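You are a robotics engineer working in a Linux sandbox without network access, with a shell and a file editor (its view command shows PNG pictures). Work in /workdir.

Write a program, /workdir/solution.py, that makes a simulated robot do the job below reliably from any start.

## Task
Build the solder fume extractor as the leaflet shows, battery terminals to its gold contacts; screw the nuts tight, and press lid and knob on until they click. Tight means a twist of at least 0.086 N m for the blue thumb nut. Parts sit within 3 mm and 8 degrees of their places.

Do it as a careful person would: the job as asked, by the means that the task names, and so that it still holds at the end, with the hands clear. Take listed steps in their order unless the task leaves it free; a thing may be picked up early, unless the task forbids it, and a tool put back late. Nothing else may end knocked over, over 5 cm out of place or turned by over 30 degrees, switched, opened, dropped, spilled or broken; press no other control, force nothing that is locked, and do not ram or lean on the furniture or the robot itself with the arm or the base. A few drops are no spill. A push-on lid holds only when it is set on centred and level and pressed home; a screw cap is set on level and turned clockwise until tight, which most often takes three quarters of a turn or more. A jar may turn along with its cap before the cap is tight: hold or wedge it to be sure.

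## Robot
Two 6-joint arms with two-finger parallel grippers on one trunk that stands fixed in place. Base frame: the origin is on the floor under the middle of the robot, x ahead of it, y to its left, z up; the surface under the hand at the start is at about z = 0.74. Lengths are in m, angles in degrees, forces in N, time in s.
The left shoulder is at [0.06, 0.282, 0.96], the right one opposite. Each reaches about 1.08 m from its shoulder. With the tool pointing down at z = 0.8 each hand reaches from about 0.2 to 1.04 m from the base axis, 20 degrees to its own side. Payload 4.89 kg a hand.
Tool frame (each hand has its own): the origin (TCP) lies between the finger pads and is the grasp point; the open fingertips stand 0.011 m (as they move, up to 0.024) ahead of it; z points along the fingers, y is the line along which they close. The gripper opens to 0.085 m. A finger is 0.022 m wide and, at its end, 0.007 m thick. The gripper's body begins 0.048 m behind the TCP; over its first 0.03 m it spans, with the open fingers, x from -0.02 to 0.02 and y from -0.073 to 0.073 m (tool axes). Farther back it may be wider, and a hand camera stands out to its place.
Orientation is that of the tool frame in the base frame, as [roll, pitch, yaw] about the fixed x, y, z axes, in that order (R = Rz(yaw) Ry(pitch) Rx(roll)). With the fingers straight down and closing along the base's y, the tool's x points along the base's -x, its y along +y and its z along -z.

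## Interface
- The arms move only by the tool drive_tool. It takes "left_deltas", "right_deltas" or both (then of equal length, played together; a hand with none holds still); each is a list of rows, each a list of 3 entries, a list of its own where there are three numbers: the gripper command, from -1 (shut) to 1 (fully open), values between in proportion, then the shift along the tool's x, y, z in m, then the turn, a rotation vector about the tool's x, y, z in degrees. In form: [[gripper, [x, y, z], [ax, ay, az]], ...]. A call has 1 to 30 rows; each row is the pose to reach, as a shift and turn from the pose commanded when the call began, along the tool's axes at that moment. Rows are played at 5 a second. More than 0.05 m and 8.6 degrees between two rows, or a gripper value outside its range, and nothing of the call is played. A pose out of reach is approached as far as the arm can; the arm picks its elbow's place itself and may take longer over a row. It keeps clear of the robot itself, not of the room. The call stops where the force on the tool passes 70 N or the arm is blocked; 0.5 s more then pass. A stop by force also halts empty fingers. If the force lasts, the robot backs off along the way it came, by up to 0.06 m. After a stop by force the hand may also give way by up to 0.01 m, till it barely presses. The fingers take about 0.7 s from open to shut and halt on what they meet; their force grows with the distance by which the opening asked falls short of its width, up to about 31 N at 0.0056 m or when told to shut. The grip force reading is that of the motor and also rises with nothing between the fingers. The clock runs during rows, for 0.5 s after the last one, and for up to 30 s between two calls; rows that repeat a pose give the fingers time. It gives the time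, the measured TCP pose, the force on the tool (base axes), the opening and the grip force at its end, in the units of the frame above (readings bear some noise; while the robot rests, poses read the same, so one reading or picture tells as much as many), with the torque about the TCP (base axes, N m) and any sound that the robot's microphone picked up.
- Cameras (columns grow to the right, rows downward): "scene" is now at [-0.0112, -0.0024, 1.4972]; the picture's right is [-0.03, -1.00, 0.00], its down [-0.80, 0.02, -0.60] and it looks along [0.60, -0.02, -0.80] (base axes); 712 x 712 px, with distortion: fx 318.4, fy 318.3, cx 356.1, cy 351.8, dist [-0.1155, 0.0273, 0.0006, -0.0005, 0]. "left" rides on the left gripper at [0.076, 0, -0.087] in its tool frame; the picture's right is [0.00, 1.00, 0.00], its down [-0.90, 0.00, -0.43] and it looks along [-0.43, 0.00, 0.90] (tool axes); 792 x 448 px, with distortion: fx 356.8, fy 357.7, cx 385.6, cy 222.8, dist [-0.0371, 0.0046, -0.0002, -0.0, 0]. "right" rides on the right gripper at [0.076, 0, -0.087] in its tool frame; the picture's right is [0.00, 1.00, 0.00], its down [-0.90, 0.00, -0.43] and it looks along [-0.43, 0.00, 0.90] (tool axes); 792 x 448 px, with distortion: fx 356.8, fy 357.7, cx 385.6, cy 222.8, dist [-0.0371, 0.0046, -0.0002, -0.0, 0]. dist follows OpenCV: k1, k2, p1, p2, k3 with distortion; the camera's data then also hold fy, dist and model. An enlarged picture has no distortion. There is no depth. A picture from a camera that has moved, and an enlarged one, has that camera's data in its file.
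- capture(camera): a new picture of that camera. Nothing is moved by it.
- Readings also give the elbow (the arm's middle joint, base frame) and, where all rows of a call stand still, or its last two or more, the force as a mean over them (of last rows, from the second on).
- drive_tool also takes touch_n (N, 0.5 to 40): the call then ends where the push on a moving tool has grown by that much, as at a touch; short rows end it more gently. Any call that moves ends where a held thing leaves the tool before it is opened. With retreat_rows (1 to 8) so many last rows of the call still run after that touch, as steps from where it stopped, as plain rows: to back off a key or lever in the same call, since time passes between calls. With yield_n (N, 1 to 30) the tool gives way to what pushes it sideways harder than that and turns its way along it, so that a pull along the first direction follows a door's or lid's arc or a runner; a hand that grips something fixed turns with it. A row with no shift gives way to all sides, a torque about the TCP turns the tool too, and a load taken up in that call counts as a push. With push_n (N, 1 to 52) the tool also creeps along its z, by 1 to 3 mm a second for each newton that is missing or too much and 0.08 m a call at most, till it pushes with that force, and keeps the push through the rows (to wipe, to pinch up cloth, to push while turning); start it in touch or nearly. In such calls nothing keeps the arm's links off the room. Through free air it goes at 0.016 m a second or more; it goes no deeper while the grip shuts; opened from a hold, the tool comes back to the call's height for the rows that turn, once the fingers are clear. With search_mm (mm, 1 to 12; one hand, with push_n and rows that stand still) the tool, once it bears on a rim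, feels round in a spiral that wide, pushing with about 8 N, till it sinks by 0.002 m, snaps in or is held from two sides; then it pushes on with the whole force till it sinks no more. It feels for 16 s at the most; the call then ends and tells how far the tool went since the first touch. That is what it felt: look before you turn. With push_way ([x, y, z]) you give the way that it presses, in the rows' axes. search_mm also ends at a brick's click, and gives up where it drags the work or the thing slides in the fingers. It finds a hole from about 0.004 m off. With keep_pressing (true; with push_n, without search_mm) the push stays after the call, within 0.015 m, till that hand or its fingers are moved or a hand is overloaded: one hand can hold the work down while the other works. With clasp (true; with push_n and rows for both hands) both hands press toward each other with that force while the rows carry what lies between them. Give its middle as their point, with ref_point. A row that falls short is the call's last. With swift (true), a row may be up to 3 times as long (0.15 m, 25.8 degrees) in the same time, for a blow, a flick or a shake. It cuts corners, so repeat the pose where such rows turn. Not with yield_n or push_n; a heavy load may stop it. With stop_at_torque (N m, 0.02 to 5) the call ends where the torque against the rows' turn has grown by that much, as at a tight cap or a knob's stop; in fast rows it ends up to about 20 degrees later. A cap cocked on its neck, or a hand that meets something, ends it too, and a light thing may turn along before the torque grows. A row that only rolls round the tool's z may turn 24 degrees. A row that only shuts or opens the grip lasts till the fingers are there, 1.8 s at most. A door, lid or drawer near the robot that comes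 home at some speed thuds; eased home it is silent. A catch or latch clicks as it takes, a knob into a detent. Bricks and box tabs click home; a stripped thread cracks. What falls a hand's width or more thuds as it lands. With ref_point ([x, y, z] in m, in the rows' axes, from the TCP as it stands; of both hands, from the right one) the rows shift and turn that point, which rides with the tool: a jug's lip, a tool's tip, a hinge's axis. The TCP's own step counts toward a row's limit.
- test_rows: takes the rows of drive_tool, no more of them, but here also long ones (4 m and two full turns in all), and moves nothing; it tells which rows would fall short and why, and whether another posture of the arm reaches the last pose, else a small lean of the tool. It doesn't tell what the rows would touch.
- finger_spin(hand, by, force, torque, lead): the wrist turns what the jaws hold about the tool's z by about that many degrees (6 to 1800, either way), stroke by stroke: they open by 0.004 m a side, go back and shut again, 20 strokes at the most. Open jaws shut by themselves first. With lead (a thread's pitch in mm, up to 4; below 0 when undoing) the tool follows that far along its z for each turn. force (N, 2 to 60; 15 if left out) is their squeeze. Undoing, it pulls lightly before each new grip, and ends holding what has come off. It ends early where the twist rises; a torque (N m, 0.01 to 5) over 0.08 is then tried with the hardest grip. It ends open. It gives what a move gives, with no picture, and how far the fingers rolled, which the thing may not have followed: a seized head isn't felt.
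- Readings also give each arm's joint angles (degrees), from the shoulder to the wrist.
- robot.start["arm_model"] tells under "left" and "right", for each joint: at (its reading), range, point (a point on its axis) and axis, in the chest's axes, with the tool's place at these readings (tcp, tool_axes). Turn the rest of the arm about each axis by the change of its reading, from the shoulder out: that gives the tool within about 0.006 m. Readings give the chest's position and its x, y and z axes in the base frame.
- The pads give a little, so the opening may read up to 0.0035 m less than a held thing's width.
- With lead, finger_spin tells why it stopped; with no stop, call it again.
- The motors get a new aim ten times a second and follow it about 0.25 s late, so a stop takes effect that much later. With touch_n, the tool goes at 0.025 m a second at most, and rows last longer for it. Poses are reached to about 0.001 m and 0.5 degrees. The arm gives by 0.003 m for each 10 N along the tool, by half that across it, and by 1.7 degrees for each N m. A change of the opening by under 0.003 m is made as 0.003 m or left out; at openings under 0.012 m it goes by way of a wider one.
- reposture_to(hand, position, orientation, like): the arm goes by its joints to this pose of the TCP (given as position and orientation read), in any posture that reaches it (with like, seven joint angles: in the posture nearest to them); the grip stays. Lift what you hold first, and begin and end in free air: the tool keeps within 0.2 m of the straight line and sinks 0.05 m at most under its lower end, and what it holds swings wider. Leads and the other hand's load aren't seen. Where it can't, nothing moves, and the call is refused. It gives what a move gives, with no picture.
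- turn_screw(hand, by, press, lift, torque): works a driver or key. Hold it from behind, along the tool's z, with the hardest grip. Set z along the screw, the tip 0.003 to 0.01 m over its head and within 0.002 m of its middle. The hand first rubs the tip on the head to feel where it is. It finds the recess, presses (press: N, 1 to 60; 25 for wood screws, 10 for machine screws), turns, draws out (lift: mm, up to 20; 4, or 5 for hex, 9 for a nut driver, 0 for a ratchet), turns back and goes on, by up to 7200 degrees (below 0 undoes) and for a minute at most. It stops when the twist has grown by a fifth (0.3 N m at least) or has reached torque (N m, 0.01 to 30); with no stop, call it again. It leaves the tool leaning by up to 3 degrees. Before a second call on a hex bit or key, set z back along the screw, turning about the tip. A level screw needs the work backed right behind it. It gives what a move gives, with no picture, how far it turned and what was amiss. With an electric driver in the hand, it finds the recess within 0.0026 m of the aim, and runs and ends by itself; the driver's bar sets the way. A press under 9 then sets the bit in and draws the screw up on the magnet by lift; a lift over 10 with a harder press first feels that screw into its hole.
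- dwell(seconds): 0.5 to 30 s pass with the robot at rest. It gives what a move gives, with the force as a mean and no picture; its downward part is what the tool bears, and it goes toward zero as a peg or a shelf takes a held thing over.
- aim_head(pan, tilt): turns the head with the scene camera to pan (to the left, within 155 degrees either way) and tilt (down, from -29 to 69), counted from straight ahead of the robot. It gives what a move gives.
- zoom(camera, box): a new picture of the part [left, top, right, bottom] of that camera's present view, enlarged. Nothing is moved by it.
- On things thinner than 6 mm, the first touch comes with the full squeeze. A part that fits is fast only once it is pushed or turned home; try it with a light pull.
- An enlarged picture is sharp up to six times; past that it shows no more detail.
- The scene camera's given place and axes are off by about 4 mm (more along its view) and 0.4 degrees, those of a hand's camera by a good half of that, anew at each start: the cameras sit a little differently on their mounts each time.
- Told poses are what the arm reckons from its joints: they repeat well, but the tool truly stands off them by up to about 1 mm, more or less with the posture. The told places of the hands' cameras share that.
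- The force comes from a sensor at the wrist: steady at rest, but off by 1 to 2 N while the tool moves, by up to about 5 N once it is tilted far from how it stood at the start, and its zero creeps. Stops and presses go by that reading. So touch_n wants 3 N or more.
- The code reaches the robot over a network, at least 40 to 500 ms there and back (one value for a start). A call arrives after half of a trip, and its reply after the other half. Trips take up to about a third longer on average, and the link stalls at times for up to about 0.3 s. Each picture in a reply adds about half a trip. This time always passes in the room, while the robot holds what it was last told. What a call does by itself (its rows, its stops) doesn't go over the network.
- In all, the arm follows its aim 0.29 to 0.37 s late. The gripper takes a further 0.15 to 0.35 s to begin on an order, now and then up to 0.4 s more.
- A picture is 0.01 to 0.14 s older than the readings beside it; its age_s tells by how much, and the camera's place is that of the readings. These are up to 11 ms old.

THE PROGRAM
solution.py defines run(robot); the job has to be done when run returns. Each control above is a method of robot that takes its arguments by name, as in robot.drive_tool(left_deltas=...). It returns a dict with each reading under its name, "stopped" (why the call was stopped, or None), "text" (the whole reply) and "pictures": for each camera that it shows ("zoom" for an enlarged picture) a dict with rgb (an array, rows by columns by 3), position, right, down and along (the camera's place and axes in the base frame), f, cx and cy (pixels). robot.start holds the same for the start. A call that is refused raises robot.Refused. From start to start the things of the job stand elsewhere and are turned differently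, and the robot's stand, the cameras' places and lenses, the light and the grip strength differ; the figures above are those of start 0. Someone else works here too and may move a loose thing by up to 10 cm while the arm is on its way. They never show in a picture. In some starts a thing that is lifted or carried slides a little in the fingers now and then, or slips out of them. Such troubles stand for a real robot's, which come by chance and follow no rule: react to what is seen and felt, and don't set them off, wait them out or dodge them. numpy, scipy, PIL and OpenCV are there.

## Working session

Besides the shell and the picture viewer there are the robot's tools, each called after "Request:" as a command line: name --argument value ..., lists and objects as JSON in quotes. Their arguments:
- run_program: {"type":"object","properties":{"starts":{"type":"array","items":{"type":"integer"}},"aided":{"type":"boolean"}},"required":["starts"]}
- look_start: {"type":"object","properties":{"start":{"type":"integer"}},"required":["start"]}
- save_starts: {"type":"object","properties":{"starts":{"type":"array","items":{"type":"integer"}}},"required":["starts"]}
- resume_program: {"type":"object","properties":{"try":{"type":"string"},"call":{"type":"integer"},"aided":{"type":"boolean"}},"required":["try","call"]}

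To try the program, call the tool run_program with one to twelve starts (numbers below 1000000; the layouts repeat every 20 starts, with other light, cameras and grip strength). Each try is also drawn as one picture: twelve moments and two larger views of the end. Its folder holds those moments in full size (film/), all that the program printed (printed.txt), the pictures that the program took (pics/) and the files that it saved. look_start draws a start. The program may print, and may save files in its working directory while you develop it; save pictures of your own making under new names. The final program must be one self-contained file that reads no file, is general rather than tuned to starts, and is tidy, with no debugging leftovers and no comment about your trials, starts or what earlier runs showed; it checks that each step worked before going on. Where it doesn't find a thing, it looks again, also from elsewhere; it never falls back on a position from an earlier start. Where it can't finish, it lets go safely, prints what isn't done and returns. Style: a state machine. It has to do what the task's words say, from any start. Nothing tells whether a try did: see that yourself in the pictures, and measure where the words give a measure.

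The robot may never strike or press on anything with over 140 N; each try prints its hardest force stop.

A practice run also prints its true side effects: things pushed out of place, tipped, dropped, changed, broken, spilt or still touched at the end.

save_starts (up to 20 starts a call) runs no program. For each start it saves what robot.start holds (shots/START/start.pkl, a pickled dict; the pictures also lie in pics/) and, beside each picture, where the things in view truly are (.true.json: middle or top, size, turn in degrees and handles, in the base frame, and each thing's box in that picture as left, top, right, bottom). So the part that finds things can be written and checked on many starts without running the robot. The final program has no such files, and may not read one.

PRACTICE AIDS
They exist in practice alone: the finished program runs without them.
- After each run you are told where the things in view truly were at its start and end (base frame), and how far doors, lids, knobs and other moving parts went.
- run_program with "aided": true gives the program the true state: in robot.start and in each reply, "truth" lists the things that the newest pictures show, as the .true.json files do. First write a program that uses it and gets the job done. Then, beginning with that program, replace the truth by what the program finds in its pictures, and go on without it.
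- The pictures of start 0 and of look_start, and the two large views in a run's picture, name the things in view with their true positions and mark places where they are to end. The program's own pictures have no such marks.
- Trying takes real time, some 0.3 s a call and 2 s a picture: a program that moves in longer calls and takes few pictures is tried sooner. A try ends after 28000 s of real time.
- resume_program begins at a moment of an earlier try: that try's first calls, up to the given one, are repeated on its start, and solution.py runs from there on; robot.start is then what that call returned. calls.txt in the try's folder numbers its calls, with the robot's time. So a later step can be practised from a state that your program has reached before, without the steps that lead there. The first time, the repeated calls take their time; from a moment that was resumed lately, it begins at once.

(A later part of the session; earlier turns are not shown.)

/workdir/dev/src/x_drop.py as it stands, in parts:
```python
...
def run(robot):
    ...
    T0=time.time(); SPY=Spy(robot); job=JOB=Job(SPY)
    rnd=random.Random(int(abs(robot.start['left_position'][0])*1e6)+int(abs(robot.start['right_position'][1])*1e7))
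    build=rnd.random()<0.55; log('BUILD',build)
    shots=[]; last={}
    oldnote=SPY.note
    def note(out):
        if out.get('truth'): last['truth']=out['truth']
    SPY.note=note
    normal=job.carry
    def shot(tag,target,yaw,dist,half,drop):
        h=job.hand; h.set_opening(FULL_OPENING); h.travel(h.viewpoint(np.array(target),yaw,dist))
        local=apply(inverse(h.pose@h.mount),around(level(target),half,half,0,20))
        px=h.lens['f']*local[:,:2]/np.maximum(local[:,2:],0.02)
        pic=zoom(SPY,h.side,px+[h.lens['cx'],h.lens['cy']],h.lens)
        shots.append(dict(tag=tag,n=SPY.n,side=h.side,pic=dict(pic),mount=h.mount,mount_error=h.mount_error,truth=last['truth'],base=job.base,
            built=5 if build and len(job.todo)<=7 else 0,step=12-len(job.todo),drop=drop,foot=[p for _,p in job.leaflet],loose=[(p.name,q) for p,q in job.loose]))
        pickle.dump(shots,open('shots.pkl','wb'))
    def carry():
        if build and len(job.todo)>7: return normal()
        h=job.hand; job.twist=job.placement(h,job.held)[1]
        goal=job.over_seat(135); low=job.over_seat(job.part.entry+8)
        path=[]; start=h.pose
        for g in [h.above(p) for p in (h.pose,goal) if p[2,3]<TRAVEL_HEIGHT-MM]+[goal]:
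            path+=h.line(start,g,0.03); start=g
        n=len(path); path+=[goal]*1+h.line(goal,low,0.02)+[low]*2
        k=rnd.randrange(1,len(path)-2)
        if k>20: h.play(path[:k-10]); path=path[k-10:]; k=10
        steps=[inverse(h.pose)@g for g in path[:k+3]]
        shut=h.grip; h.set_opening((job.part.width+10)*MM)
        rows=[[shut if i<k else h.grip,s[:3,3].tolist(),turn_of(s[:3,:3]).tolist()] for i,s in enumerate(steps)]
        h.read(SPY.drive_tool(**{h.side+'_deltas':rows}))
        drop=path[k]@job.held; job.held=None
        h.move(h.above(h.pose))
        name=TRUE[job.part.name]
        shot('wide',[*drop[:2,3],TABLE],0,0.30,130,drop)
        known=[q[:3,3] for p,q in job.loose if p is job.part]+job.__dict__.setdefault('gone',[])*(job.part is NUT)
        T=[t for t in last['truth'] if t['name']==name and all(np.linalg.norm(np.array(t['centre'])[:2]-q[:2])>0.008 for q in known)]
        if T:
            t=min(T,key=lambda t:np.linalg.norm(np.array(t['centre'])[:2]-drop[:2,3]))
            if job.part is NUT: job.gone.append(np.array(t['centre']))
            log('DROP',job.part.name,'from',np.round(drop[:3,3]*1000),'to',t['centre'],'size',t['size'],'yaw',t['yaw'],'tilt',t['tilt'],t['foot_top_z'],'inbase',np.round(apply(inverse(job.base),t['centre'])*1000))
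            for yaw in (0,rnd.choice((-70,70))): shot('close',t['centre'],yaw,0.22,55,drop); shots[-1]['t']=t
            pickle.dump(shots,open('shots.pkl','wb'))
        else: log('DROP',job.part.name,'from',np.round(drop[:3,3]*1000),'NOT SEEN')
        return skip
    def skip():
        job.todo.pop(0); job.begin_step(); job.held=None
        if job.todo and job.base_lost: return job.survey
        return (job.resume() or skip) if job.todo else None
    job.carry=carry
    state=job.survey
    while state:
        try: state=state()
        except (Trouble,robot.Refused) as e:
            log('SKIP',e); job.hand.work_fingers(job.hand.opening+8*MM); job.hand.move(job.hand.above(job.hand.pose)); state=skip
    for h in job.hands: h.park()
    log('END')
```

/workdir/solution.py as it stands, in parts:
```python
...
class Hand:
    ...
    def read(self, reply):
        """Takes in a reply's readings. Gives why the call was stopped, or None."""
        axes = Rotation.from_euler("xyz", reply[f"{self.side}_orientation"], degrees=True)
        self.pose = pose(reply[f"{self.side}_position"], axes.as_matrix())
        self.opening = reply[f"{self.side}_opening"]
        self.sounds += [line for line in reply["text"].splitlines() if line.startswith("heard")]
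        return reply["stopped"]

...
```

Request:
run_program --starts '[60,61,62,63,64,65,66,67,68,69,70,71]' --aided true

```text
start 60: the program crashed; ended at 3 s after 4 calls; force stops 0; side effects: none; picture: runs/013_start60/film.png
truly, at the start (base frame, m): extractor base middle [0.57, -0.04, 0.787], turned -37.0 degrees; carbon filter middle [0.657, -0.213, 0.752], turned -86.0 degrees; dust filter middle [0.662, -0.295, 0.751], turned -86.0 degrees; fan duct middle [0.547, 0.239, 0.76], turned -90.0 degrees; extractor fan middle [0.547, 0.145, 0.756], turned -90.0 degrees; finger guard middle [0.651, 0.239, 0.75], turned -90.0 degrees; nine volt battery middle [0.551, -0.21, 0.752], turned -86.0 degrees; battery lid middle [0.555, -0.274, 0.754], turned -86.0 degrees; speed knob middle [0.559, -0.336, 0.752], turned -86.0 degrees; blue thumb nut middle [0.622, 0.173, 0.754], turned -90.0 degrees; blue thumb nut middle [0.672, 0.173, 0.754], turned -90.0 degrees; blue thumb nut middle [0.622, 0.123, 0.754], turned -90.0 degrees; blue thumb nut middle [0.672, 0.123, 0.754], turned -90.0 degrees; fan parts tray middle [0.599, 0.192, 0.746], turned -90.0 degrees; filter parts tray middle [0.603, -0.269, 0.746], turned -86.0 degrees; orange workshop t-shirt middle [0.609, -0.538, 0.776], its own corners (two of the hem, then the upper outer ends) [[0.614, -0.458, 0.742], [0.632, -0.534, 0.741], [0.511, -0.555, 0.741], [0.682, -0.478, 0.743]], the middle of its top edge [0.557, -0.629, 0.742], 17% lying open
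truly, at the end (base frame, m): extractor base middle [0.57, -0.04, 0.787], turned -37.0 degrees; carbon filter middle [0.657, -0.213, 0.752], turned -86.0 degrees; dust filter middle [0.662, -0.295, 0.751], turned -86.0 degrees; fan duct middle [0.547, 0.239, 0.76], turned -90.0 degrees; extractor fan middle [0.547, 0.145, 0.756], turned -90.0 degrees; finger guard middle [0.651, 0.239, 0.75], turned -90.0 degrees; nine volt battery middle [0.551, -0.21, 0.752], turned -86.0 degrees; battery lid middle [0.555, -0.274, 0.754], turned -86.0 degrees; speed knob middle [0.559, -0.336, 0.752], turned -86.0 degrees; blue thumb nut middle [0.622, 0.173, 0.754], turned -90.0 degrees; blue thumb nut middle [0.672, 0.173, 0.754], turned -90.0 degrees; blue thumb nut middle [0.622, 0.123, 0.754], turned -90.0 degrees; blue thumb nut middle [0.672, 0.123, 0.754], turned -90.0 degrees; fan parts tray middle [0.599, 0.192, 0.746], turned -90.0 degrees; filter parts tray middle [0.603, -0.269, 0.746], turned -86.0 degrees; orange workshop t-shirt middle [0.609, -0.538, 0.776], its own corners (two of the hem, then the upper outer ends) [[0.614, -0.458, 0.742], [0.632, -0.534, 0.741], [0.511, -0.555, 0.741], [0.682, -0.478, 0.743]], the middle of its top edge [0.557, -0.629, 0.742], 17% lying open
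Traceback (most recent call last):
  File "solution.py", line 1537, in run
    try: state=state()
               ~~~~~^^
  File "solution.py", line 1454, in g
    SNAPS[SPY.n]=pickle.dumps(snapshot(self,name)); pickle.dump(SNAPS,open('snaps.pkl','wb'))
                 ~~~~~~~~~~~~^^^^^^^^^^^^^^^^^^^^^
AttributeError: Can't get local object 'run.<locals>.carry'

start 61: the program crashed; ended at 3 s after 4 calls; force stops 0; side effects: none; picture: runs/013_start61/film.png
truly, at the start (base frame, m): extractor base middle [0.566, -0.036, 0.787], turned 131.0 degrees; carbon filter middle [0.657, -0.2, 0.752], turned -90.0 degrees; dust filter middle [0.657, -0.282, 0.751], turned -90.0 degrees; fan duct middle [0.547, 0.239, 0.76], turned -90.0 degrees; extractor fan middle [0.547, 0.145, 0.756], turned -90.0 degrees; finger guard middle [0.651, 0.239, 0.75], turned -90.0 degrees; nine volt battery middle [0.551, -0.19, 0.752], turned -90.0 degrees; battery lid middle [0.551, -0.254, 0.754], turned -90.0 degrees; speed knob middle [0.551, -0.316, 0.752], turned -90.0 degrees; blue thumb nut middle [0.622, 0.173, 0.754], turned -90.0 degrees; blue thumb nut middle [0.672, 0.173, 0.754], turned -90.0 degrees; blue thumb nut middle [0.622, 0.123, 0.754], turned -90.0 degrees; blue thumb nut middle [0.672, 0.123, 0.754], turned -90.0 degrees; filter parts tray middle [0.599, -0.252, 0.746], turned -90.0 degrees; fan parts tray middle [0.599, 0.192, 0.746], turned -90.0 degrees; fume extractor leaflet middle [0.87, 0.045, 0.873], turned -86.0 degrees
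truly, at the end (base frame, m): extractor base middle [0.566, -0.036, 0.787], turned 131.0 degrees; carbon filter middle [0.657, -0.2, 0.752], turned -90.0 degrees; dust filter middle [0.657, -0.282, 0.751], turned -90.0 degrees; fan duct middle [0.547, 0.239, 0.76], turned -90.0 degrees; extractor fan middle [0.547, 0.145, 0.756], turned -90.0 degrees; finger guard middle [0.651, 0.239, 0.75], turned -90.0 degrees; nine volt battery middle [0.551, -0.19, 0.752], turned -90.0 degrees; battery lid middle [0.551, -0.254, 0.754], turned -90.0 degrees; speed knob middle [0.551, -0.316, 0.752], turned -90.0 degrees; blue thumb nut middle [0.622, 0.173, 0.754], turned -90.0 degrees; blue thumb nut middle [0.672, 0.173, 0.754], turned -90.0 degrees; blue thumb nut middle [0.622, 0.123, 0.754], turned -90.0 degrees; blue thumb nut middle [0.672, 0.123, 0.754], turned -90.0 degrees; filter parts tray middle [0.599, -0.252, 0.746], turned -90.0 degrees; fan parts tray middle [0.599, 0.192, 0.746], turned -90.0 degrees; fume extractor leaflet middle [0.87, 0.045, 0.873], turned -86.0 degrees
Traceback (most recent call last):
  File "solution.py", line 1537, in run
    try: state=state()
               ~~~~~^^
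  File "solution.py", line 1454, in g
    SNAPS[SPY.n]=pickle.dumps(snapshot(self,name)); pickle.dump(SNAPS,open('snaps.pkl','wb'))
                 ~~~~~~~~~~~~^^^^^^^^^^^^^^^^^^^^^
AttributeError: Can't get local object 'run.<locals>.carry'

start 62: the program crashed; ended at 4 s after 4 calls; force stops 0; side effects: none; picture: runs/013_start62/film.png
truly, at the start (base frame, m): extractor base middle [0.666, 0.017, 0.787], turned 153.0 degrees; carbon filter middle [0.755, -0.151, 0.752], turned -90.0 degrees; dust filter middle [0.755, -0.233, 0.751], turned -90.0 degrees; fan duct middle [0.647, 0.289, 0.76], turned -90.0 degrees; extractor fan middle [0.647, 0.195, 0.756], turned -90.0 degrees; finger guard middle [0.751, 0.289, 0.75], turned -90.0 degrees; nine volt battery middle [0.649, -0.141, 0.752], turned -90.0 degrees; battery lid middle [0.649, -0.205, 0.754], turned -90.0 degrees; speed knob middle [0.649, -0.267, 0.752], turned -90.0 degrees; blue thumb nut middle [0.722, 0.223, 0.754], turned -90.0 degrees; blue thumb nut middle [0.772, 0.223, 0.754], turned -90.0 degrees; blue thumb nut middle [0.722, 0.173, 0.754], turned -90.0 degrees; blue thumb nut middle [0.772, 0.173, 0.754], turned -90.0 degrees; fan parts tray middle [0.699, 0.242, 0.746], turned -90.0 degrees; filter parts tray middle [0.697, -0.203, 0.746], turned -90.0 degrees; yellow plug middle [0.527, 0.685, 0.746], turned -90.0 degrees
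truly, at the end (base frame, m): extractor base middle [0.666, 0.017, 0.787], turned 153.0 degrees; carbon filter middle [0.755, -0.151, 0.752], turned -90.0 degrees; dust filter middle [0.755, -0.233, 0.751], turned -90.0 degrees; fan duct middle [0.647, 0.289, 0.76], turned -90.0 degrees; extractor fan middle [0.647, 0.195, 0.756], turned -90.0 degrees; finger guard middle [0.751, 0.289, 0.75], turned -90.0 degrees; nine volt battery middle [0.649, -0.141, 0.752], turned -90.0 degrees; battery lid middle [0.649, -0.205, 0.754], turned -90.0 degrees; speed knob middle [0.649, -0.267, 0.752], turned -90.0 degrees; blue thumb nut middle [0.722, 0.223, 0.754], turned -90.0 degrees; blue thumb nut middle [0.772, 0.223, 0.754], turned -90.0 degrees; blue thumb nut middle [0.722, 0.173, 0.754], turned -90.0 degrees; blue thumb nut middle [0.772, 0.173, 0.754], turned -90.0 degrees; fan parts tray middle [0.699, 0.242, 0.746], turned -90.0 degrees; filter parts tray middle [0.697, -0.203, 0.746], turned -90.0 degrees; yellow plug middle [0.527, 0.685, 0.746], turned -90.0 degrees
Traceback (most recent call last):
  File "solution.py", line 1537, in run
    try: state=state()
               ~~~~~^^
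  File "solution.py", line 1454, in g
    SNAPS[SPY.n]=pickle.dumps(snapshot(self,name)); pickle.dump(SNAPS,open('snaps.pkl','wb'))
                 ~~~~~~~~~~~~^^^^^^^^^^^^^^^^^^^^^
AttributeError: Can't get local object 'run.<locals>.carry'

start 63: the program crashed; ended at 3 s after 4 calls; force stops 0; side effects: none; picture: runs/013_start63/film.png
truly, at the start (base frame, m): extractor base middle [0.61, 0.011, 0.787], turned -15.0 degrees; carbon filter middle [0.657, -0.2, 0.752], turned -90.0 degrees; dust filter middle [0.657, -0.282, 0.751], turned -90.0 degrees; fan duct middle [0.547, 0.239, 0.76], turned -90.0 degrees; extractor fan middle [0.547, 0.145, 0.756], turned -90.0 degrees; finger guard middle [0.651, 0.239, 0.75], turned -90.0 degrees; nine volt battery middle [0.551, -0.19, 0.752], turned -90.0 degrees; battery lid middle [0.59, -0.246, 0.754], turned 97.0 degrees; speed knob middle [0.551, -0.316, 0.752], turned -90.0 degrees; blue thumb nut middle [0.622, 0.173, 0.754], turned -90.0 degrees; blue thumb nut middle [0.672, 0.173, 0.754], turned -90.0 degrees; blue thumb nut middle [0.622, 0.123, 0.754], turned -90.0 degrees; blue thumb nut middle [0.672, 0.123, 0.754], turned -90.0 degrees; filter parts tray middle [0.599, -0.252, 0.746], turned -90.0 degrees; fume extractor leaflet middle [0.876, -0.036, 0.873], turned -88.0 degrees; fan parts tray middle [0.599, 0.192, 0.746], turned -90.0 degrees
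truly, at the end (base frame, m): extractor base middle [0.61, 0.011, 0.787], turned -15.0 degrees; carbon filter middle [0.657, -0.2, 0.752], turned -90.0 degrees; dust filter middle [0.657, -0.282, 0.751], turned -90.0 degrees; fan duct middle [0.547, 0.239, 0.76], turned -90.0 degrees; extractor fan middle [0.547, 0.145, 0.756], turned -90.0 degrees; finger guard middle [0.651, 0.239, 0.75], turned -90.0 degrees; nine volt battery middle [0.551, -0.19, 0.752], turned -90.0 degrees; battery lid middle [0.59, -0.246, 0.754], turned 97.0 degrees; speed knob middle [0.551, -0.316, 0.752], turned -90.0 degrees; blue thumb nut middle [0.622, 0.173, 0.754], turned -90.0 degrees; blue thumb nut middle [0.672, 0.173, 0.754], turned -90.0 degrees; blue thumb nut middle [0.622, 0.123, 0.754], turned -90.0 degrees; blue thumb nut middle [0.672, 0.123, 0.754], turned -90.0 degrees; filter parts tray middle [0.599, -0.252, 0.746], turned -90.0 degrees; fume extractor leaflet middle [0.876, -0.036, 0.873], turned -88.0 degrees; fan parts tray middle [0.599, 0.192, 0.746], turned -90.0 degrees
Traceback (most recent call last):
  File "solution.py", line 1537, in run
    try: state=state()
               ~~~~~^^
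  File "solution.py", line 1454, in g
    SNAPS[SPY.n]=pickle.dumps(snapshot(self,name)); pickle.dump(SNAPS,open('snaps.pkl','wb'))
                 ~~~~~~~~~~~~^^^^^^^^^^^^^^^^^^^^^
AttributeError: Can't get local object 'run.<locals>.carry'

start 64: the program crashed; ended at 3 s after 4 calls; force stops 0; side effects: none; picture: runs/013_start64/film.png
truly, at the start (base frame, m): extractor base middle [0.627, -0.042, 0.787], turned 6.0 degrees; carbon filter middle [0.662, -0.241, 0.752], turned -92.0 degrees; dust filter middle [0.66, -0.323, 0.751], turned -92.0 degrees; fan duct middle [0.559, 0.247, 0.76], turned -94.0 degrees; extractor fan middle [0.552, 0.154, 0.756], turned -94.0 degrees; finger guard middle [0.663, 0.239, 0.75], turned -94.0 degrees; nine volt battery middle [0.557, -0.227, 0.752], turned -92.0 degrees; battery lid middle [0.573, -0.298, 0.754], turned 130.0 degrees; speed knob middle [0.552, -0.353, 0.752], turned -92.0 degrees; blue thumb nut middle [0.629, 0.176, 0.754], turned -94.0 degrees; blue thumb nut middle [0.678, 0.172, 0.754], turned -94.0 degrees; blue thumb nut middle [0.625, 0.126, 0.754], turned -94.0 degrees; blue thumb nut middle [0.675, 0.122, 0.754], turned -94.0 degrees; filter parts tray middle [0.603, -0.291, 0.746], turned -92.0 degrees; fan parts tray middle [0.607, 0.196, 0.746], turned -94.0 degrees; fume extractor leaflet middle [0.866, 0.011, 0.873], turned -91.0 degrees
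truly, at the end (base frame, m): extractor base middle [0.627, -0.042, 0.787], turned 6.0 degrees; carbon filter middle [0.662, -0.241, 0.752], turned -92.0 degrees; dust filter middle [0.66, -0.323, 0.751], turned -92.0 degrees; fan duct middle [0.559, 0.247, 0.76], turned -94.0 degrees; extractor fan middle [0.552, 0.154, 0.756], turned -94.0 degrees; finger guard middle [0.663, 0.239, 0.75], turned -94.0 degrees; nine volt battery middle [0.557, -0.227, 0.752], turned -92.0 degrees; battery lid middle [0.573, -0.298, 0.754], turned 130.0 degrees; speed knob middle [0.552, -0.353, 0.752], turned -92.0 degrees; blue thumb nut middle [0.629, 0.176, 0.754], turned -94.0 degrees; blue thumb nut middle [0.678, 0.172, 0.754], turned -94.0 degrees; blue thumb nut middle [0.625, 0.126, 0.754], turned -94.0 degrees; blue thumb nut middle [0.675, 0.122, 0.754], turned -94.0 degrees; filter parts tray middle [0.603, -0.291, 0.746], turned -92.0 degrees; fan parts tray middle [0.607, 0.196, 0.746], turned -94.0 degrees; fume extractor leaflet middle [0.866, 0.011, 0.873], turned -91.0 degrees
Traceback (most recent call last):
  File "solution.py", line 1537, in run
    try: state=state()
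               ~~~~~^^
  File "solution.py", line 1454, in g
    SNAPS[SPY.n]=pickle.dumps(snapshot(self,name)); pickle.dump(SNAPS,open('snaps.pkl','wb'))
                 ~~~~~~~~~~~~^^^^^^^^^^^^^^^^^^^^^
AttributeError: Can't get local object 'run.<locals>.carry'

start 65: the program crashed; ended at 3 s after 4 calls; force stops 0; side effects: none; picture: runs/013_start65/film.png
truly, at the start (base frame, m): extractor base middle [0.555, -0.053, 0.787], turned -22.0 degrees; carbon filter middle [0.657, -0.2, 0.752], turned -90.0 degrees; dust filter middle [0.657, -0.282, 0.751], turned -90.0 degrees; fan duct middle [0.547, 0.239, 0.76], turned -90.0 degrees; extractor fan middle [0.547, 0.145, 0.756], turned -90.0 degrees; finger guard middle [0.651, 0.239, 0.75], turned -90.0 degrees; nine volt battery middle [0.551, -0.19, 0.752], turned -90.0 degrees; battery lid middle [0.588, -0.26, 0.754], turned -112.0 degrees; speed knob middle [0.551, -0.316, 0.752], turned -90.0 degrees; blue thumb nut middle [0.622, 0.173, 0.754], turned -90.0 degrees; blue thumb nut middle [0.672, 0.173, 0.754], turned -90.0 degrees; blue thumb nut middle [0.622, 0.123, 0.754], turned -90.0 degrees; blue thumb nut middle [0.672, 0.123, 0.754], turned -90.0 degrees; fan parts tray middle [0.599, 0.192, 0.746], turned -90.0 degrees; filter parts tray middle [0.599, -0.252, 0.746], turned -90.0 degrees; fume extractor leaflet middle [0.863, -0.064, 0.873], turned -86.0 degrees
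truly, at the end (base frame, m): extractor base middle [0.555, -0.053, 0.787], turned -22.0 degrees; carbon filter middle [0.657, -0.2, 0.752], turned -90.0 degrees; dust filter middle [0.657, -0.282, 0.751], turned -90.0 degrees; fan duct middle [0.547, 0.239, 0.76], turned -90.0 degrees; extractor fan middle [0.547, 0.145, 0.756], turned -90.0 degrees; finger guard middle [0.651, 0.239, 0.75], turned -90.0 degrees; nine volt battery middle [0.551, -0.19, 0.752], turned -90.0 degrees; battery lid middle [0.588, -0.26, 0.754], turned -112.0 degrees; speed knob middle [0.551, -0.316, 0.752], turned -90.0 degrees; blue thumb nut middle [0.622, 0.173, 0.754], turned -90.0 degrees; blue thumb nut middle [0.672, 0.173, 0.754], turned -90.0 degrees; blue thumb nut middle [0.622, 0.123, 0.754], turned -90.0 degrees; blue thumb nut middle [0.672, 0.123, 0.754], turned -90.0 degrees; fan parts tray middle [0.599, 0.192, 0.746], turned -90.0 degrees; filter parts tray middle [0.599, -0.252, 0.746], turned -90.0 degrees; fume extractor leaflet middle [0.863, -0.064, 0.873], turned -86.0 degrees
Traceback (most recent call last):
  File "solution.py", line 1537, in run
    try: state=state()
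               ~~~~~^^
  File "solution.py", line 1454, in g
    SNAPS[SPY.n]=pickle.dumps(snapshot(self,name)); pickle.dump(SNAPS,open('snaps.pkl','wb'))
                 ~~~~~~~~~~~~^^^^^^^^^^^^^^^^^^^^^
AttributeError: Can't get local object 'run.<locals>.carry'

start 66: the program crashed; ended at 3 s after 4 calls; force stops 0; side effects: none; picture: runs/013_start66/film.png
truly, at the start (base frame, m): extractor base middle [0.569, -0.074, 0.787], turned -154.0 degrees; carbon filter middle [0.664, -0.286, 0.752], turned -94.0 degrees; dust filter middle [0.659, -0.367, 0.751], turned -94.0 degrees; fan duct middle [0.549, 0.198, 0.76], turned -96.0 degrees; extractor fan middle [0.54, 0.104, 0.756], turned -96.0 degrees; finger guard middle [0.653, 0.187, 0.75], turned -96.0 degrees; nine volt battery middle [0.559, -0.269, 0.752], turned -94.0 degrees; battery lid middle [0.555, -0.333, 0.754], turned -94.0 degrees; speed knob middle [0.551, -0.395, 0.752], turned -94.0 degrees; blue thumb nut middle [0.617, 0.124, 0.754], turned -96.0 degrees; blue thumb nut middle [0.667, 0.119, 0.754], turned -96.0 degrees; blue thumb nut middle [0.612, 0.075, 0.754], turned -96.0 degrees; blue thumb nut middle [0.662, 0.07, 0.754], turned -96.0 degrees; filter parts tray middle [0.603, -0.334, 0.746], turned -94.0 degrees; fan parts tray middle [0.596, 0.146, 0.746], turned -96.0 degrees; fume extractor leaflet middle [0.854, -0.006, 0.873], turned -87.0 degrees
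truly, at the end (base frame, m): extractor base middle [0.569, -0.074, 0.787], turned -154.0 degrees; carbon filter middle [0.664, -0.286, 0.752], turned -94.0 degrees; dust filter middle [0.659, -0.367, 0.751], turned -94.0 degrees; fan duct middle [0.549, 0.198, 0.76], turned -96.0 degrees; extractor fan middle [0.54, 0.104, 0.756], turned -96.0 degrees; finger guard middle [0.653, 0.187, 0.75], turned -96.0 degrees; nine volt battery middle [0.559, -0.269, 0.752], turned -94.0 degrees; battery lid middle [0.555, -0.333, 0.754], turned -94.0 degrees; speed knob middle [0.551, -0.395, 0.752], turned -94.0 degrees; blue thumb nut middle [0.617, 0.124, 0.754], turned -96.0 degrees; blue thumb nut middle [0.667, 0.119, 0.754], turned -96.0 degrees; blue thumb nut middle [0.612, 0.075, 0.754], turned -96.0 degrees; blue thumb nut middle [0.662, 0.07, 0.754], turned -96.0 degrees; filter parts tray middle [0.603, -0.334, 0.746], turned -94.0 degrees; fan parts tray middle [0.596, 0.146, 0.746], turned -96.0 degrees; fume extractor leaflet middle [0.854, -0.006, 0.873], turned -87.0 degrees
Traceback (most recent call last):
  File "solution.py", line 1537, in run
    try: state=state()
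               ~~~~~^^
  File "solution.py", line 1454, in g
    SNAPS[SPY.n]=pickle.dumps(snapshot(self,name)); pickle.dump(SNAPS,open('snaps.pkl','wb'))
                 ~~~~~~~~~~~~^^^^^^^^^^^^^^^^^^^^^
AttributeError: Can't get local object 'run.<locals>.carry'

start 67: the program crashed; ended at 3 s after 4 calls; force stops 0; side effects: none; picture: runs/013_start67/film.png
truly, at the start (base frame, m): extractor base middle [0.62, -0.151, 0.787], turned 26.0 degrees; carbon filter middle [0.707, -0.344, 0.752], turned -98.0 degrees; dust filter middle [0.695, -0.425, 0.751], turned -98.0 degrees; fan duct middle [0.599, 0.136, 0.76], turned -89.0 degrees; extractor fan middle [0.601, 0.042, 0.756], turned -89.0 degrees; finger guard middle [0.703, 0.139, 0.75], turned -89.0 degrees; nine volt battery middle [0.642, -0.317, 0.752], turned -8.0 degrees; battery lid middle [0.595, -0.382, 0.754], turned -98.0 degrees; speed knob middle [0.586, -0.443, 0.752], turned -98.0 degrees; blue thumb nut middle [0.675, 0.072, 0.754], turned -89.0 degrees; blue thumb nut middle [0.725, 0.073, 0.754], turned -89.0 degrees; blue thumb nut middle [0.676, 0.022, 0.754], turned -89.0 degrees; blue thumb nut middle [0.726, 0.023, 0.754], turned -89.0 degrees; fan parts tray middle [0.652, 0.09, 0.746], turned -89.0 degrees; filter parts tray middle [0.642, -0.387, 0.746], turned -98.0 degrees; fume extractor leaflet middle [0.895, -0.166, 0.873], turned -96.0 degrees
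truly, at the end (base frame, m): extractor base middle [0.62, -0.151, 0.787], turned 26.0 degrees; carbon filter middle [0.707, -0.344, 0.752], turned -98.0 degrees; dust filter middle [0.695, -0.425, 0.751], turned -98.0 degrees; fan duct middle [0.599, 0.136, 0.76], turned -89.0 degrees; extractor fan middle [0.601, 0.042, 0.756], turned -89.0 degrees; finger guard middle [0.703, 0.139, 0.75], turned -89.0 degrees; nine volt battery middle [0.642, -0.317, 0.752], turned -8.0 degrees; battery lid middle [0.595, -0.382, 0.754], turned -98.0 degrees; speed knob middle [0.586, -0.443, 0.752], turned -98.0 degrees; blue thumb nut middle [0.675, 0.072, 0.754], turned -89.0 degrees; blue thumb nut middle [0.725, 0.073, 0.754], turned -89.0 degrees; blue thumb nut middle [0.676, 0.022, 0.754], turned -89.0 degrees; blue thumb nut middle [0.726, 0.023, 0.754], turned -89.0 degrees; fan parts tray middle [0.652, 0.09, 0.746], turned -89.0 degrees; filter parts tray middle [0.642, -0.387, 0.746], turned -98.0 degrees; fume extractor leaflet middle [0.895, -0.166, 0.873], turned -96.0 degrees
Traceback (most recent call last):
  File "solution.py", line 1537, in run
    try: state=state()
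               ~~~~~^^
  File "solution.py", line 1454, in g
    SNAPS[SPY.n]=pickle.dumps(snapshot(self,name)); pickle.dump(SNAPS,open('snaps.pkl','wb'))
                 ~~~~~~~~~~~~^^^^^^^^^^^^^^^^^^^^^
AttributeError: Can't get local object 'run.<locals>.carry'

start 68: the program crashed; ended at 3 s after 4 calls; force stops 0; side effects: none; picture: runs/013_start68/film.png
truly, at the start (base frame, m): extractor base middle [0.638, -0.022, 0.787], turned -87.0 degrees; carbon filter middle [0.661, -0.217, 0.752], turned -89.0 degrees; dust filter middle [0.662, -0.299, 0.751], turned -89.0 degrees; fan duct middle [0.547, 0.239, 0.76], turned -90.0 degrees; extractor fan middle [0.547, 0.145, 0.756], turned -90.0 degrees; finger guard middle [0.651, 0.239, 0.75], turned -90.0 degrees; nine volt battery middle [0.554, -0.208, 0.752], turned -89.0 degrees; battery lid middle [0.555, -0.272, 0.754], turned -89.0 degrees; speed knob middle [0.556, -0.334, 0.752], turned -89.0 degrees; blue thumb nut middle [0.622, 0.173, 0.754], turned -90.0 degrees; blue thumb nut middle [0.672, 0.173, 0.754], turned -90.0 degrees; blue thumb nut middle [0.622, 0.123, 0.754], turned -90.0 degrees; blue thumb nut middle [0.672, 0.123, 0.754], turned -90.0 degrees; fan parts tray middle [0.599, 0.192, 0.746], turned -90.0 degrees; filter parts tray middle [0.603, -0.27, 0.746], turned -89.0 degrees; yellow plug middle [0.427, 0.635, 0.746], turned -90.0 degrees
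truly, at the end (base frame, m): extractor base middle [0.638, -0.022, 0.787], turned -87.0 degrees; carbon filter middle [0.661, -0.217, 0.752], turned -89.0 degrees; dust filter middle [0.662, -0.299, 0.751], turned -89.0 degrees; fan duct middle [0.547, 0.239, 0.76], turned -90.0 degrees; extractor fan middle [0.547, 0.145, 0.756], turned -90.0 degrees; finger guard middle [0.651, 0.239, 0.75], turned -90.0 degrees; nine volt battery middle [0.554, -0.208, 0.752], turned -89.0 degrees; battery lid middle [0.555, -0.272, 0.754], turned -89.0 degrees; speed knob middle [0.556, -0.334, 0.752], turned -89.0 degrees; blue thumb nut middle [0.622, 0.173, 0.754], turned -90.0 degrees; blue thumb nut middle [0.672, 0.173, 0.754], turned -90.0 degrees; blue thumb nut middle [0.622, 0.123, 0.754], turned -90.0 degrees; blue thumb nut middle [0.672, 0.123, 0.754], turned -90.0 degrees; fan parts tray middle [0.599, 0.192, 0.746], turned -90.0 degrees; filter parts tray middle [0.603, -0.27, 0.746], turned -89.0 degrees; yellow plug middle [0.427, 0.635, 0.746], turned -90.0 degrees
Traceback (most recent call last):
  File "solution.py", line 1537, in run
    try: state=state()
               ~~~~~^^
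  File "solution.py", line 1454, in g
    SNAPS[SPY.n]=pickle.dumps(snapshot(self,name)); pickle.dump(SNAPS,open('snaps.pkl','wb'))
                 ~~~~~~~~~~~~^^^^^^^^^^^^^^^^^^^^^
AttributeError: Can't get local object 'run.<locals>.carry'

start 69: the program crashed; ended at 3 s after 4 calls; force stops 0; side effects: none; picture: runs/013_start69/film.png
truly, at the start (base frame, m): extractor base middle [0.66, -0.02, 0.787], turned -99.0 degrees; carbon filter middle [0.707, -0.2, 0.752], turned -90.0 degrees; dust filter middle [0.707, -0.282, 0.751], turned -90.0 degrees; fan duct middle [0.597, 0.239, 0.76], turned -90.0 degrees; extractor fan middle [0.597, 0.145, 0.756], turned -90.0 degrees; finger guard middle [0.701, 0.239, 0.75], turned -90.0 degrees; nine volt battery middle [0.615, -0.178, 0.752], turned 95.0 degrees; battery lid middle [0.601, -0.254, 0.754], turned -90.0 degrees; speed knob middle [0.601, -0.316, 0.752], turned -90.0 degrees; blue thumb nut middle [0.672, 0.173, 0.754], turned -90.0 degrees; blue thumb nut middle [0.722, 0.173, 0.754], turned -90.0 degrees; blue thumb nut middle [0.672, 0.123, 0.754], turned -90.0 degrees; blue thumb nut middle [0.722, 0.123, 0.754], turned -90.0 degrees; filter parts tray middle [0.649, -0.252, 0.746], turned -90.0 degrees; fume extractor leaflet middle [0.883, -0.038, 0.873], turned -88.0 degrees; fan parts tray middle [0.649, 0.192, 0.746], turned -90.0 degrees
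truly, at the end (base frame, m): extractor base middle [0.66, -0.02, 0.787], turned -99.0 degrees; carbon filter middle [0.707, -0.2, 0.752], turned -90.0 degrees; dust filter middle [0.707, -0.282, 0.751], turned -90.0 degrees; fan duct middle [0.597, 0.239, 0.76], turned -90.0 degrees; extractor fan middle [0.597, 0.145, 0.756], turned -90.0 degrees; finger guard middle [0.701, 0.239, 0.75], turned -90.0 degrees; nine volt battery middle [0.615, -0.178, 0.752], turned 95.0 degrees; battery lid middle [0.601, -0.254, 0.754], turned -90.0 degrees; speed knob middle [0.601, -0.316, 0.752], turned -90.0 degrees; blue thumb nut middle [0.672, 0.173, 0.754], turned -90.0 degrees; blue thumb nut middle [0.722, 0.173, 0.754], turned -90.0 degrees; blue thumb nut middle [0.672, 0.123, 0.754], turned -90.0 degrees; blue thumb nut middle [0.722, 0.123, 0.754], turned -90.0 degrees; filter parts tray middle [0.649, -0.252, 0.746], turned -90.0 degrees; fume extractor leaflet middle [0.883, -0.038, 0.873], turned -88.0 degrees; fan parts tray middle [0.649, 0.192, 0.746], turned -90.0 degrees
Traceback (most recent call last):
  File "solution.py", line 1537, in run
    try: state=state()
               ~~~~~^^
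  File "solution.py", line 1454, in g
    SNAPS[SPY.n]=pickle.dumps(snapshot(self,name)); pickle.dump(SNAPS,open('snaps.pkl','wb'))
                 ~~~~~~~~~~~~^^^^^^^^^^^^^^^^^^^^^
AttributeError: Can't get local object 'run.<locals>.carry'

start 70: the program crashed; ended at 2 s after 4 calls; force stops 0; side effects: none; picture: runs/013_start70/film.png
truly, at the start (base frame, m): extractor base middle [0.648, -0.034, 0.787], turned -165.0 degrees; carbon filter middle [0.712, -0.214, 0.752], turned -94.0 degrees; dust filter middle [0.706, -0.296, 0.751], turned -94.0 degrees; fan duct middle [0.597, 0.239, 0.76], turned -90.0 degrees; extractor fan middle [0.597, 0.145, 0.756], turned -90.0 degrees; finger guard middle [0.701, 0.239, 0.75], turned -90.0 degrees; nine volt battery middle [0.607, -0.196, 0.752], turned -94.0 degrees; battery lid middle [0.602, -0.26, 0.754], turned -94.0 degrees; speed knob middle [0.597, -0.322, 0.752], turned -94.0 degrees; blue thumb nut middle [0.672, 0.173, 0.754], turned -90.0 degrees; blue thumb nut middle [0.722, 0.173, 0.754], turned -90.0 degrees; blue thumb nut middle [0.672, 0.123, 0.754], turned -90.0 degrees; blue thumb nut middle [0.722, 0.123, 0.754], turned -90.0 degrees; filter parts tray middle [0.65, -0.262, 0.746], turned -94.0 degrees; fan parts tray middle [0.649, 0.192, 0.746], turned -90.0 degrees; orange workshop t-shirt middle [0.659, -0.539, 0.776], its own corners (two of the hem, then the upper outer ends) [[0.663, -0.458, 0.742], [0.682, -0.534, 0.741], [0.561, -0.555, 0.741], [0.732, -0.478, 0.743]], the middle of its top edge [0.607, -0.629, 0.742], 17% lying open
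truly, at the end (base frame, m): extractor base middle [0.648, -0.034, 0.787], turned -165.0 degrees; carbon filter middle [0.712, -0.214, 0.752], turned -94.0 degrees; dust filter middle [0.706, -0.296, 0.751], turned -94.0 degrees; fan duct middle [0.597, 0.239, 0.76], turned -90.0 degrees; extractor fan middle [0.597, 0.145, 0.756], turned -90.0 degrees; finger guard middle [0.701, 0.239, 0.75], turned -90.0 degrees; nine volt battery middle [0.607, -0.196, 0.752], turned -94.0 degrees; battery lid middle [0.602, -0.26, 0.754], turned -94.0 degrees; speed knob middle [0.597, -0.322, 0.752], turned -94.0 degrees; blue thumb nut middle [0.672, 0.173, 0.754], turned -90.0 degrees; blue thumb nut middle [0.722, 0.173, 0.754], turned -90.0 degrees; blue thumb nut middle [0.672, 0.123, 0.754], turned -90.0 degrees; blue thumb nut middle [0.722, 0.123, 0.754], turned -90.0 degrees; filter parts tray middle [0.65, -0.262, 0.746], turned -94.0 degrees; fan parts tray middle [0.649, 0.192, 0.746], turned -90.0 degrees; orange workshop t-shirt middle [0.659, -0.539, 0.776], its own corners (two of the hem, then the upper outer ends) [[0.663, -0.458, 0.742], [0.682, -0.534, 0.741], [0.561, -0.555, 0.741], [0.732, -0.478, 0.743]], the middle of its top edge [0.607, -0.629, 0.742], 17% lying open
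Traceback (most recent call last):
  File "solution.py", line 1537, in run
    try: state=state()
               ~~~~~^^
  File "solution.py", line 1454, in g
    SNAPS[SPY.n]=pickle.dumps(snapshot(self,name)); pickle.dump(SNAPS,open('snaps.pkl','wb'))
                 ~~~~~~~~~~~~^^^^^^^^^^^^^^^^^^^^^
AttributeError: Can't get local object 'run.<locals>.carry'

start 71: the program crashed; ended at 3 s after 4 calls; force stops 0; side effects: none; picture: runs/013_start71/film.png
truly, at the start (base frame, m): extractor base middle [0.663, -0.059, 0.787], turned -175.0 degrees; carbon filter middle [0.707, -0.25, 0.752], turned -90.0 degrees; dust filter middle [0.707, -0.332, 0.751], turned -90.0 degrees; fan duct middle [0.597, 0.189, 0.76], turned -90.0 degrees; extractor fan middle [0.597, 0.095, 0.756], turned -90.0 degrees; finger guard middle [0.701, 0.189, 0.75], turned -90.0 degrees; nine volt battery middle [0.642, -0.252, 0.752], turned -98.0 degrees; battery lid middle [0.601, -0.304, 0.754], turned -90.0 degrees; speed knob middle [0.601, -0.366, 0.752], turned -90.0 degrees; blue thumb nut middle [0.672, 0.123, 0.754], turned -90.0 degrees; blue thumb nut middle [0.722, 0.123, 0.754], turned -90.0 degrees; blue thumb nut middle [0.672, 0.073, 0.754], turned -90.0 degrees; blue thumb nut middle [0.722, 0.073, 0.754], turned -90.0 degrees; filter parts tray middle [0.649, -0.302, 0.746], turned -90.0 degrees; fan parts tray middle [0.649, 0.142, 0.746], turned -90.0 degrees; orange workshop t-shirt middle [0.659, -0.588, 0.776], its own corners (two of the hem, then the upper outer ends) [[0.664, -0.508, 0.742], [0.682, -0.584, 0.741], [0.561, -0.605, 0.741], [0.732, -0.528, 0.743]], the middle of its top edge [0.607, -0.679, 0.742], 17% lying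 open
truly, at the end (base frame, m): extractor base middle [0.663, -0.059, 0.787], turned -175.0 degrees; carbon filter middle [0.707, -0.25, 0.752], turned -90.0 degrees; dust filter middle [0.707, -0.332, 0.751], turned -90.0 degrees; fan duct middle [0.597, 0.189, 0.76], turned -90.0 degrees; extractor fan middle [0.597, 0.095, 0.756], turned -90.0 degrees; finger guard middle [0.701, 0.189, 0.75], turned -90.0 degrees; nine volt battery middle [0.642, -0.252, 0.752], turned -98.0 degrees; battery lid middle [0.601, -0.304, 0.754], turned -90.0 degrees; speed knob middle [0.601, -0.366, 0.752], turned -90.0 degrees; blue thumb nut middle [0.672, 0.123, 0.754], turned -90.0 degrees; blue thumb nut middle [0.722, 0.123, 0.754], turned -90.0 degrees; blue thumb nut middle [0.672, 0.073, 0.754], turned -90.0 degrees; blue thumb nut middle [0.722, 0.073, 0.754], turned -90.0 degrees; filter parts tray middle [0.649, -0.302, 0.746], turned -90.0 degrees; fan parts tray middle [0.649, 0.142, 0.746], turned -90.0 degrees; orange workshop t-shirt middle [0.659, -0.588, 0.776], its own corners (two of the hem, then the upper outer ends) [[0.664, -0.508, 0.742], [0.682, -0.584, 0.741], [0.561, -0.605, 0.741], [0.732, -0.528, 0.743]], the middle of its top edge [0.607, -0.679, 0.742], 17% lying open
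Traceback (most recent call last):
  File "solution.py", line 1537, in run
    try: state=state()
               ~~~~~^^
  File "solution.py", line 1454, in g
    SNAPS[SPY.n]=pickle.dumps(snapshot(self,name)); pickle.dump(SNAPS,open('snaps.pkl','wb'))
                 ~~~~~~~~~~~~^^^^^^^^^^^^^^^^^^^^^
AttributeError: Can't get local object 'run.<locals>.carry'
```

```bash
cd /workdir/dev; sed -i 's/    normal=job.carry/    normal=Job.carry/; s/return normal()/return normal(job)/; s/    job.carry=carry/    Job.carry=lambda self: carry()/' src/x_drop.py
cat > bx.py <<'E'
import sys
src=''.join(open(f'/workdir/dev/src/{f}.py').read() for f in ['a_geom','b_view','c_parts','d_hand','e_job','z_spy']+sys.argv[1:])
open('/workdir/solution.py','w').write(src); compile(src,'s','exec')
E
python3 bx.py x_drop
```

```text
(no output)
```

Request:
run_program --starts '[60,61]' --aided true

```text
start 60: the program ran to its end; ended at 470 s after 270 calls; force stops 0; side effects: none; picture: runs/014_start60/film.png
truly, at the start (base frame, m): extractor base middle [0.57, -0.04, 0.787], turned -37.0 degrees; carbon filter middle [0.657, -0.213, 0.752], turned -86.0 degrees; dust filter middle [0.662, -0.295, 0.751], turned -86.0 degrees; fan duct middle [0.547, 0.239, 0.76], turned -90.0 degrees; extractor fan middle [0.547, 0.145, 0.756], turned -90.0 degrees; finger guard middle [0.651, 0.239, 0.75], turned -90.0 degrees; nine volt battery middle [0.551, -0.21, 0.752], turned -86.0 degrees; battery lid middle [0.555, -0.274, 0.754], turned -86.0 degrees; speed knob middle [0.559, -0.336, 0.752], turned -86.0 degrees; blue thumb nut middle [0.622, 0.173, 0.754], turned -90.0 degrees; blue thumb nut middle [0.672, 0.173, 0.754], turned -90.0 degrees;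 blue thumb nut middle [0.622, 0.123, 0.754], turned -90.0 degrees; blue thumb nut middle [0.672, 0.123, 0.754], turned -90.0 degrees; fan parts tray middle [0.599, 0.192, 0.746], turned -90.0 degrees; filter parts tray middle [0.603, -0.269, 0.746], turned -86.0 degrees; orange workshop t-shirt middle [0.609, -0.538, 0.776], its own corners (two of the hem, then the upper outer ends) [[0.614, -0.458, 0.742], [0.632, -0.534, 0.741], [0.511, -0.555, 0.741], [0.682, -0.478, 0.743]], the middle of its top edge [0.557, -0.629, 0.742], 17% lying open
truly, at the end (base frame, m): extractor base middle [0.57, -0.04, 0.787], turned -37.0 degrees; carbon filter middle [0.536, -0.014, 0.77], turned -124.0 degrees; dust filter middle [0.536, -0.014, 0.782], turned -33.0 degrees; fan duct middle [0.575, 0.23, 0.76], turned -91.0 degrees; extractor fan middle [0.535, -0.015, 0.801], turned -127.0 degrees; finger guard middle [0.535, -0.015, 0.82], turned -127.0 degrees; nine volt battery middle [0.572, -0.03, 0.775], turned -35.0 degrees; battery lid middle [0.59, -0.055, 0.777], turned -39.0 degrees; speed knob middle [0.601, -0.182, 0.752], turned -97.0 degrees; blue thumb nut middle [0.508, 0.146, 0.753], turned -7.0 degrees; blue thumb nut middle [0.606, 0.28, 0.753], turned -82.0 degrees; blue thumb nut middle [0.624, 0.159, 0.754], turned 63.0 degrees; blue thumb nut middle [0.489, -0.125, 0.749], turned -119.0 degrees; orange workshop t-shirt middle [0.609, -0.538, 0.776], its own corners (two of the hem, then the upper outer ends) [[0.614, -0.458, 0.742], [0.632, -0.534, 0.741], [0.511, -0.555, 0.741], [0.682, -0.478, 0.743]], the middle of its top edge [0.557, -0.629, 0.742], 17% lying open; yellow plug middle [0.426, 0.635, 0.746], turned -90.0 degrees; filter parts tray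 middle [0.602, -0.269, 0.746], turned -86.0 degrees

start 61: the program ran to its end; ended at 475 s after 275 calls; force stops 0; side effects: none; picture: runs/014_start61/film.png
truly, at the start (base frame, m): extractor base middle [0.566, -0.036, 0.787], turned 131.0 degrees; carbon filter middle [0.657, -0.2, 0.752], turned -90.0 degrees; dust filter middle [0.657, -0.282, 0.751], turned -90.0 degrees; fan duct middle [0.547, 0.239, 0.76], turned -90.0 degrees; extractor fan middle [0.547, 0.145, 0.756], turned -90.0 degrees; finger guard middle [0.651, 0.239, 0.75], turned -90.0 degrees; nine volt battery middle [0.551, -0.19, 0.752], turned -90.0 degrees; battery lid middle [0.551, -0.254, 0.754], turned -90.0 degrees; speed knob middle [0.551, -0.316, 0.752], turned -90.0 degrees; blue thumb nut middle [0.622, 0.173, 0.754], turned -90.0 degrees; blue thumb nut middle [0.672, 0.173, 0.754], turned -90.0 degrees; blue thumb nut middle [0.622, 0.123, 0.754], turned -90.0 degrees; blue thumb nut middle [0.672, 0.123, 0.754], turned -90.0 degrees; filter parts tray middle [0.599, -0.252, 0.746], turned -90.0 degrees; fan parts tray middle [0.599, 0.192, 0.746], turned -90.0 degrees; fume extractor leaflet middle [0.87, 0.045, 0.873], turned -86.0 degrees
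truly, at the end (base frame, m): extractor base middle [0.566, -0.036, 0.787], turned 131.0 degrees; fan duct middle [0.594, -0.068, 0.778], turned -49.0 degrees; extractor fan middle [0.594, -0.069, 0.806], turned -49.0 degrees; finger guard middle [0.594, -0.068, 0.825], turned -49.0 degrees; nine volt battery middle [0.534, -0.126, 0.753], turned 14.0 degrees; battery lid middle [0.443, -0.223, 0.75], turned -10.0 degrees; speed knob middle [0.492, -0.037, 0.748], turned 62.0 degrees; blue thumb nut middle [0.602, -0.232, 0.753], turned 144.0 degrees; blue thumb nut middle [0.684, 0.138, 0.754], turned 120.0 degrees; blue thumb nut middle [0.61, 0.167, 0.753], turned -128.0 degrees; blue thumb nut middle [0.672, 0.122, 0.754], turned -92.0 degrees; orange workshop t-shirt middle [0.609, -0.539, 0.776], its own corners (two of the hem, then the upper outer ends) [[0.613, -0.458, 0.742], [0.632, -0.534, 0.741], [0.511, -0.555, 0.741], [0.682, -0.478, 0.743]], the middle of its top edge [0.557, -0.629, 0.742], 17% lying open; yellow plug middle [0.427, 0.635, 0.746], turned -90.0 degrees; filter parts tray middle [0.599, -0.252, 0.746], turned -90.0 degrees; fan parts tray middle [0.599, 0.192, 0.746], turned -90.0 degrees
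```

```bash
cd /workdir/runs; grep -h "DROP\|SKIP\|BUILD\|END" 014_start6[01]/log.txt | cut -c1-200
```

```text
BUILD True
SKIP it doesn't sit right
SKIP a close look doesn't show it
SKIP it doesn't sit right
SKIP it doesn't sit right
DROP thumb nut from [530.  30. 875.] to [0.508, 0.145, 0.753] size [0.018, 0.018, 0.02] yaw -7.0 tilt 90 [0.741, 0.765] inbase [-159.  110.   13.]
DROP thumb nut from [621. 125. 849.] to [0.624, 0.158, 0.754] size [0.018, 0.018, 0.02] yaw 62.0 tilt 180 [0.744, 0.764] inbase [-74. 190.  14.]
DROP thumb nut from [670. 176. 873.] to [0.606, 0.28, 0.753] size [0.018, 0.018, 0.02] yaw -83.0 tilt 90 [0.741, 0.764] inbase [-162.  277.   13.]
DROP thumb nut from [540. -48. 875.] to [0.489, -0.125, 0.749] size [0.018, 0.018, 0.02] yaw -119.0 tilt 90 [0.737, 0.761] inbase [ -11. -117.    9.]
DROP battery from [592. -57. 878.] to [0.573, -0.031, 0.775] size [0.026, 0.048, 0.017] yaw -49.0 tilt 90 [0.762, 0.788] inbase [-1.  9. 35.]
DROP battery lid from [592. -57. 875.] to [0.59, -0.055, 0.777] size [0.036, 0.059, 0.021] yaw -39.0 tilt 12 [0.763, 0.791] inbase [27.  0. 37.]
DROP speed knob from [ 594. -194.  881.] to [0.601, -0.182, 0.752] size [0.02, 0.02, 0.017] yaw -97.0 tilt 0 [0.744, 0.761] inbase [113. -95.  12.]
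END
BUILD True
DROP thumb nut from [629. -70. 842.] to [0.602, -0.232, 0.753] size [0.018, 0.018, 0.02] yaw 144.0 tilt 90 [0.742, 0.763] inbase [-172.  101.   13.]
DROP thumb nut from [614.  96. 874.] to [0.609, 0.167, 0.753] size [0.018, 0.018, 0.02] yaw -128.0 tilt 90 [0.74, 0.765] inbase [ 126. -165.   13.]
DROP thumb nut from [672. 173. 849.] to [0.684, 0.137, 0.754] size [0.018, 0.018, 0.02] yaw 120.0 tilt 180 [0.744, 0.764] inbase [  54. -202.   14.]
SKIP a finger met something on the way down
DROP battery from [ 550. -140.  879.] to [0.534, -0.126, 0.753] size [0.026, 0.048, 0.017] yaw 24.0 tilt 90 [0.74, 0.766] inbase [-47.  83.  13.]
DROP battery lid from [ 550. -160.  881.] to [0.443, -0.223, 0.75] size [0.036, 0.059, 0.021] yaw -10.0 tilt 180 [0.74, 0.761] inbase [-61. 216.  10.]
DROP speed knob from [523. -11. 880.] to [0.492, -0.037, 0.748] size [0.02, 0.02, 0.017] yaw 62.0 tilt 180 [0.74, 0.757] inbase [48. 57.  8.]
END
```

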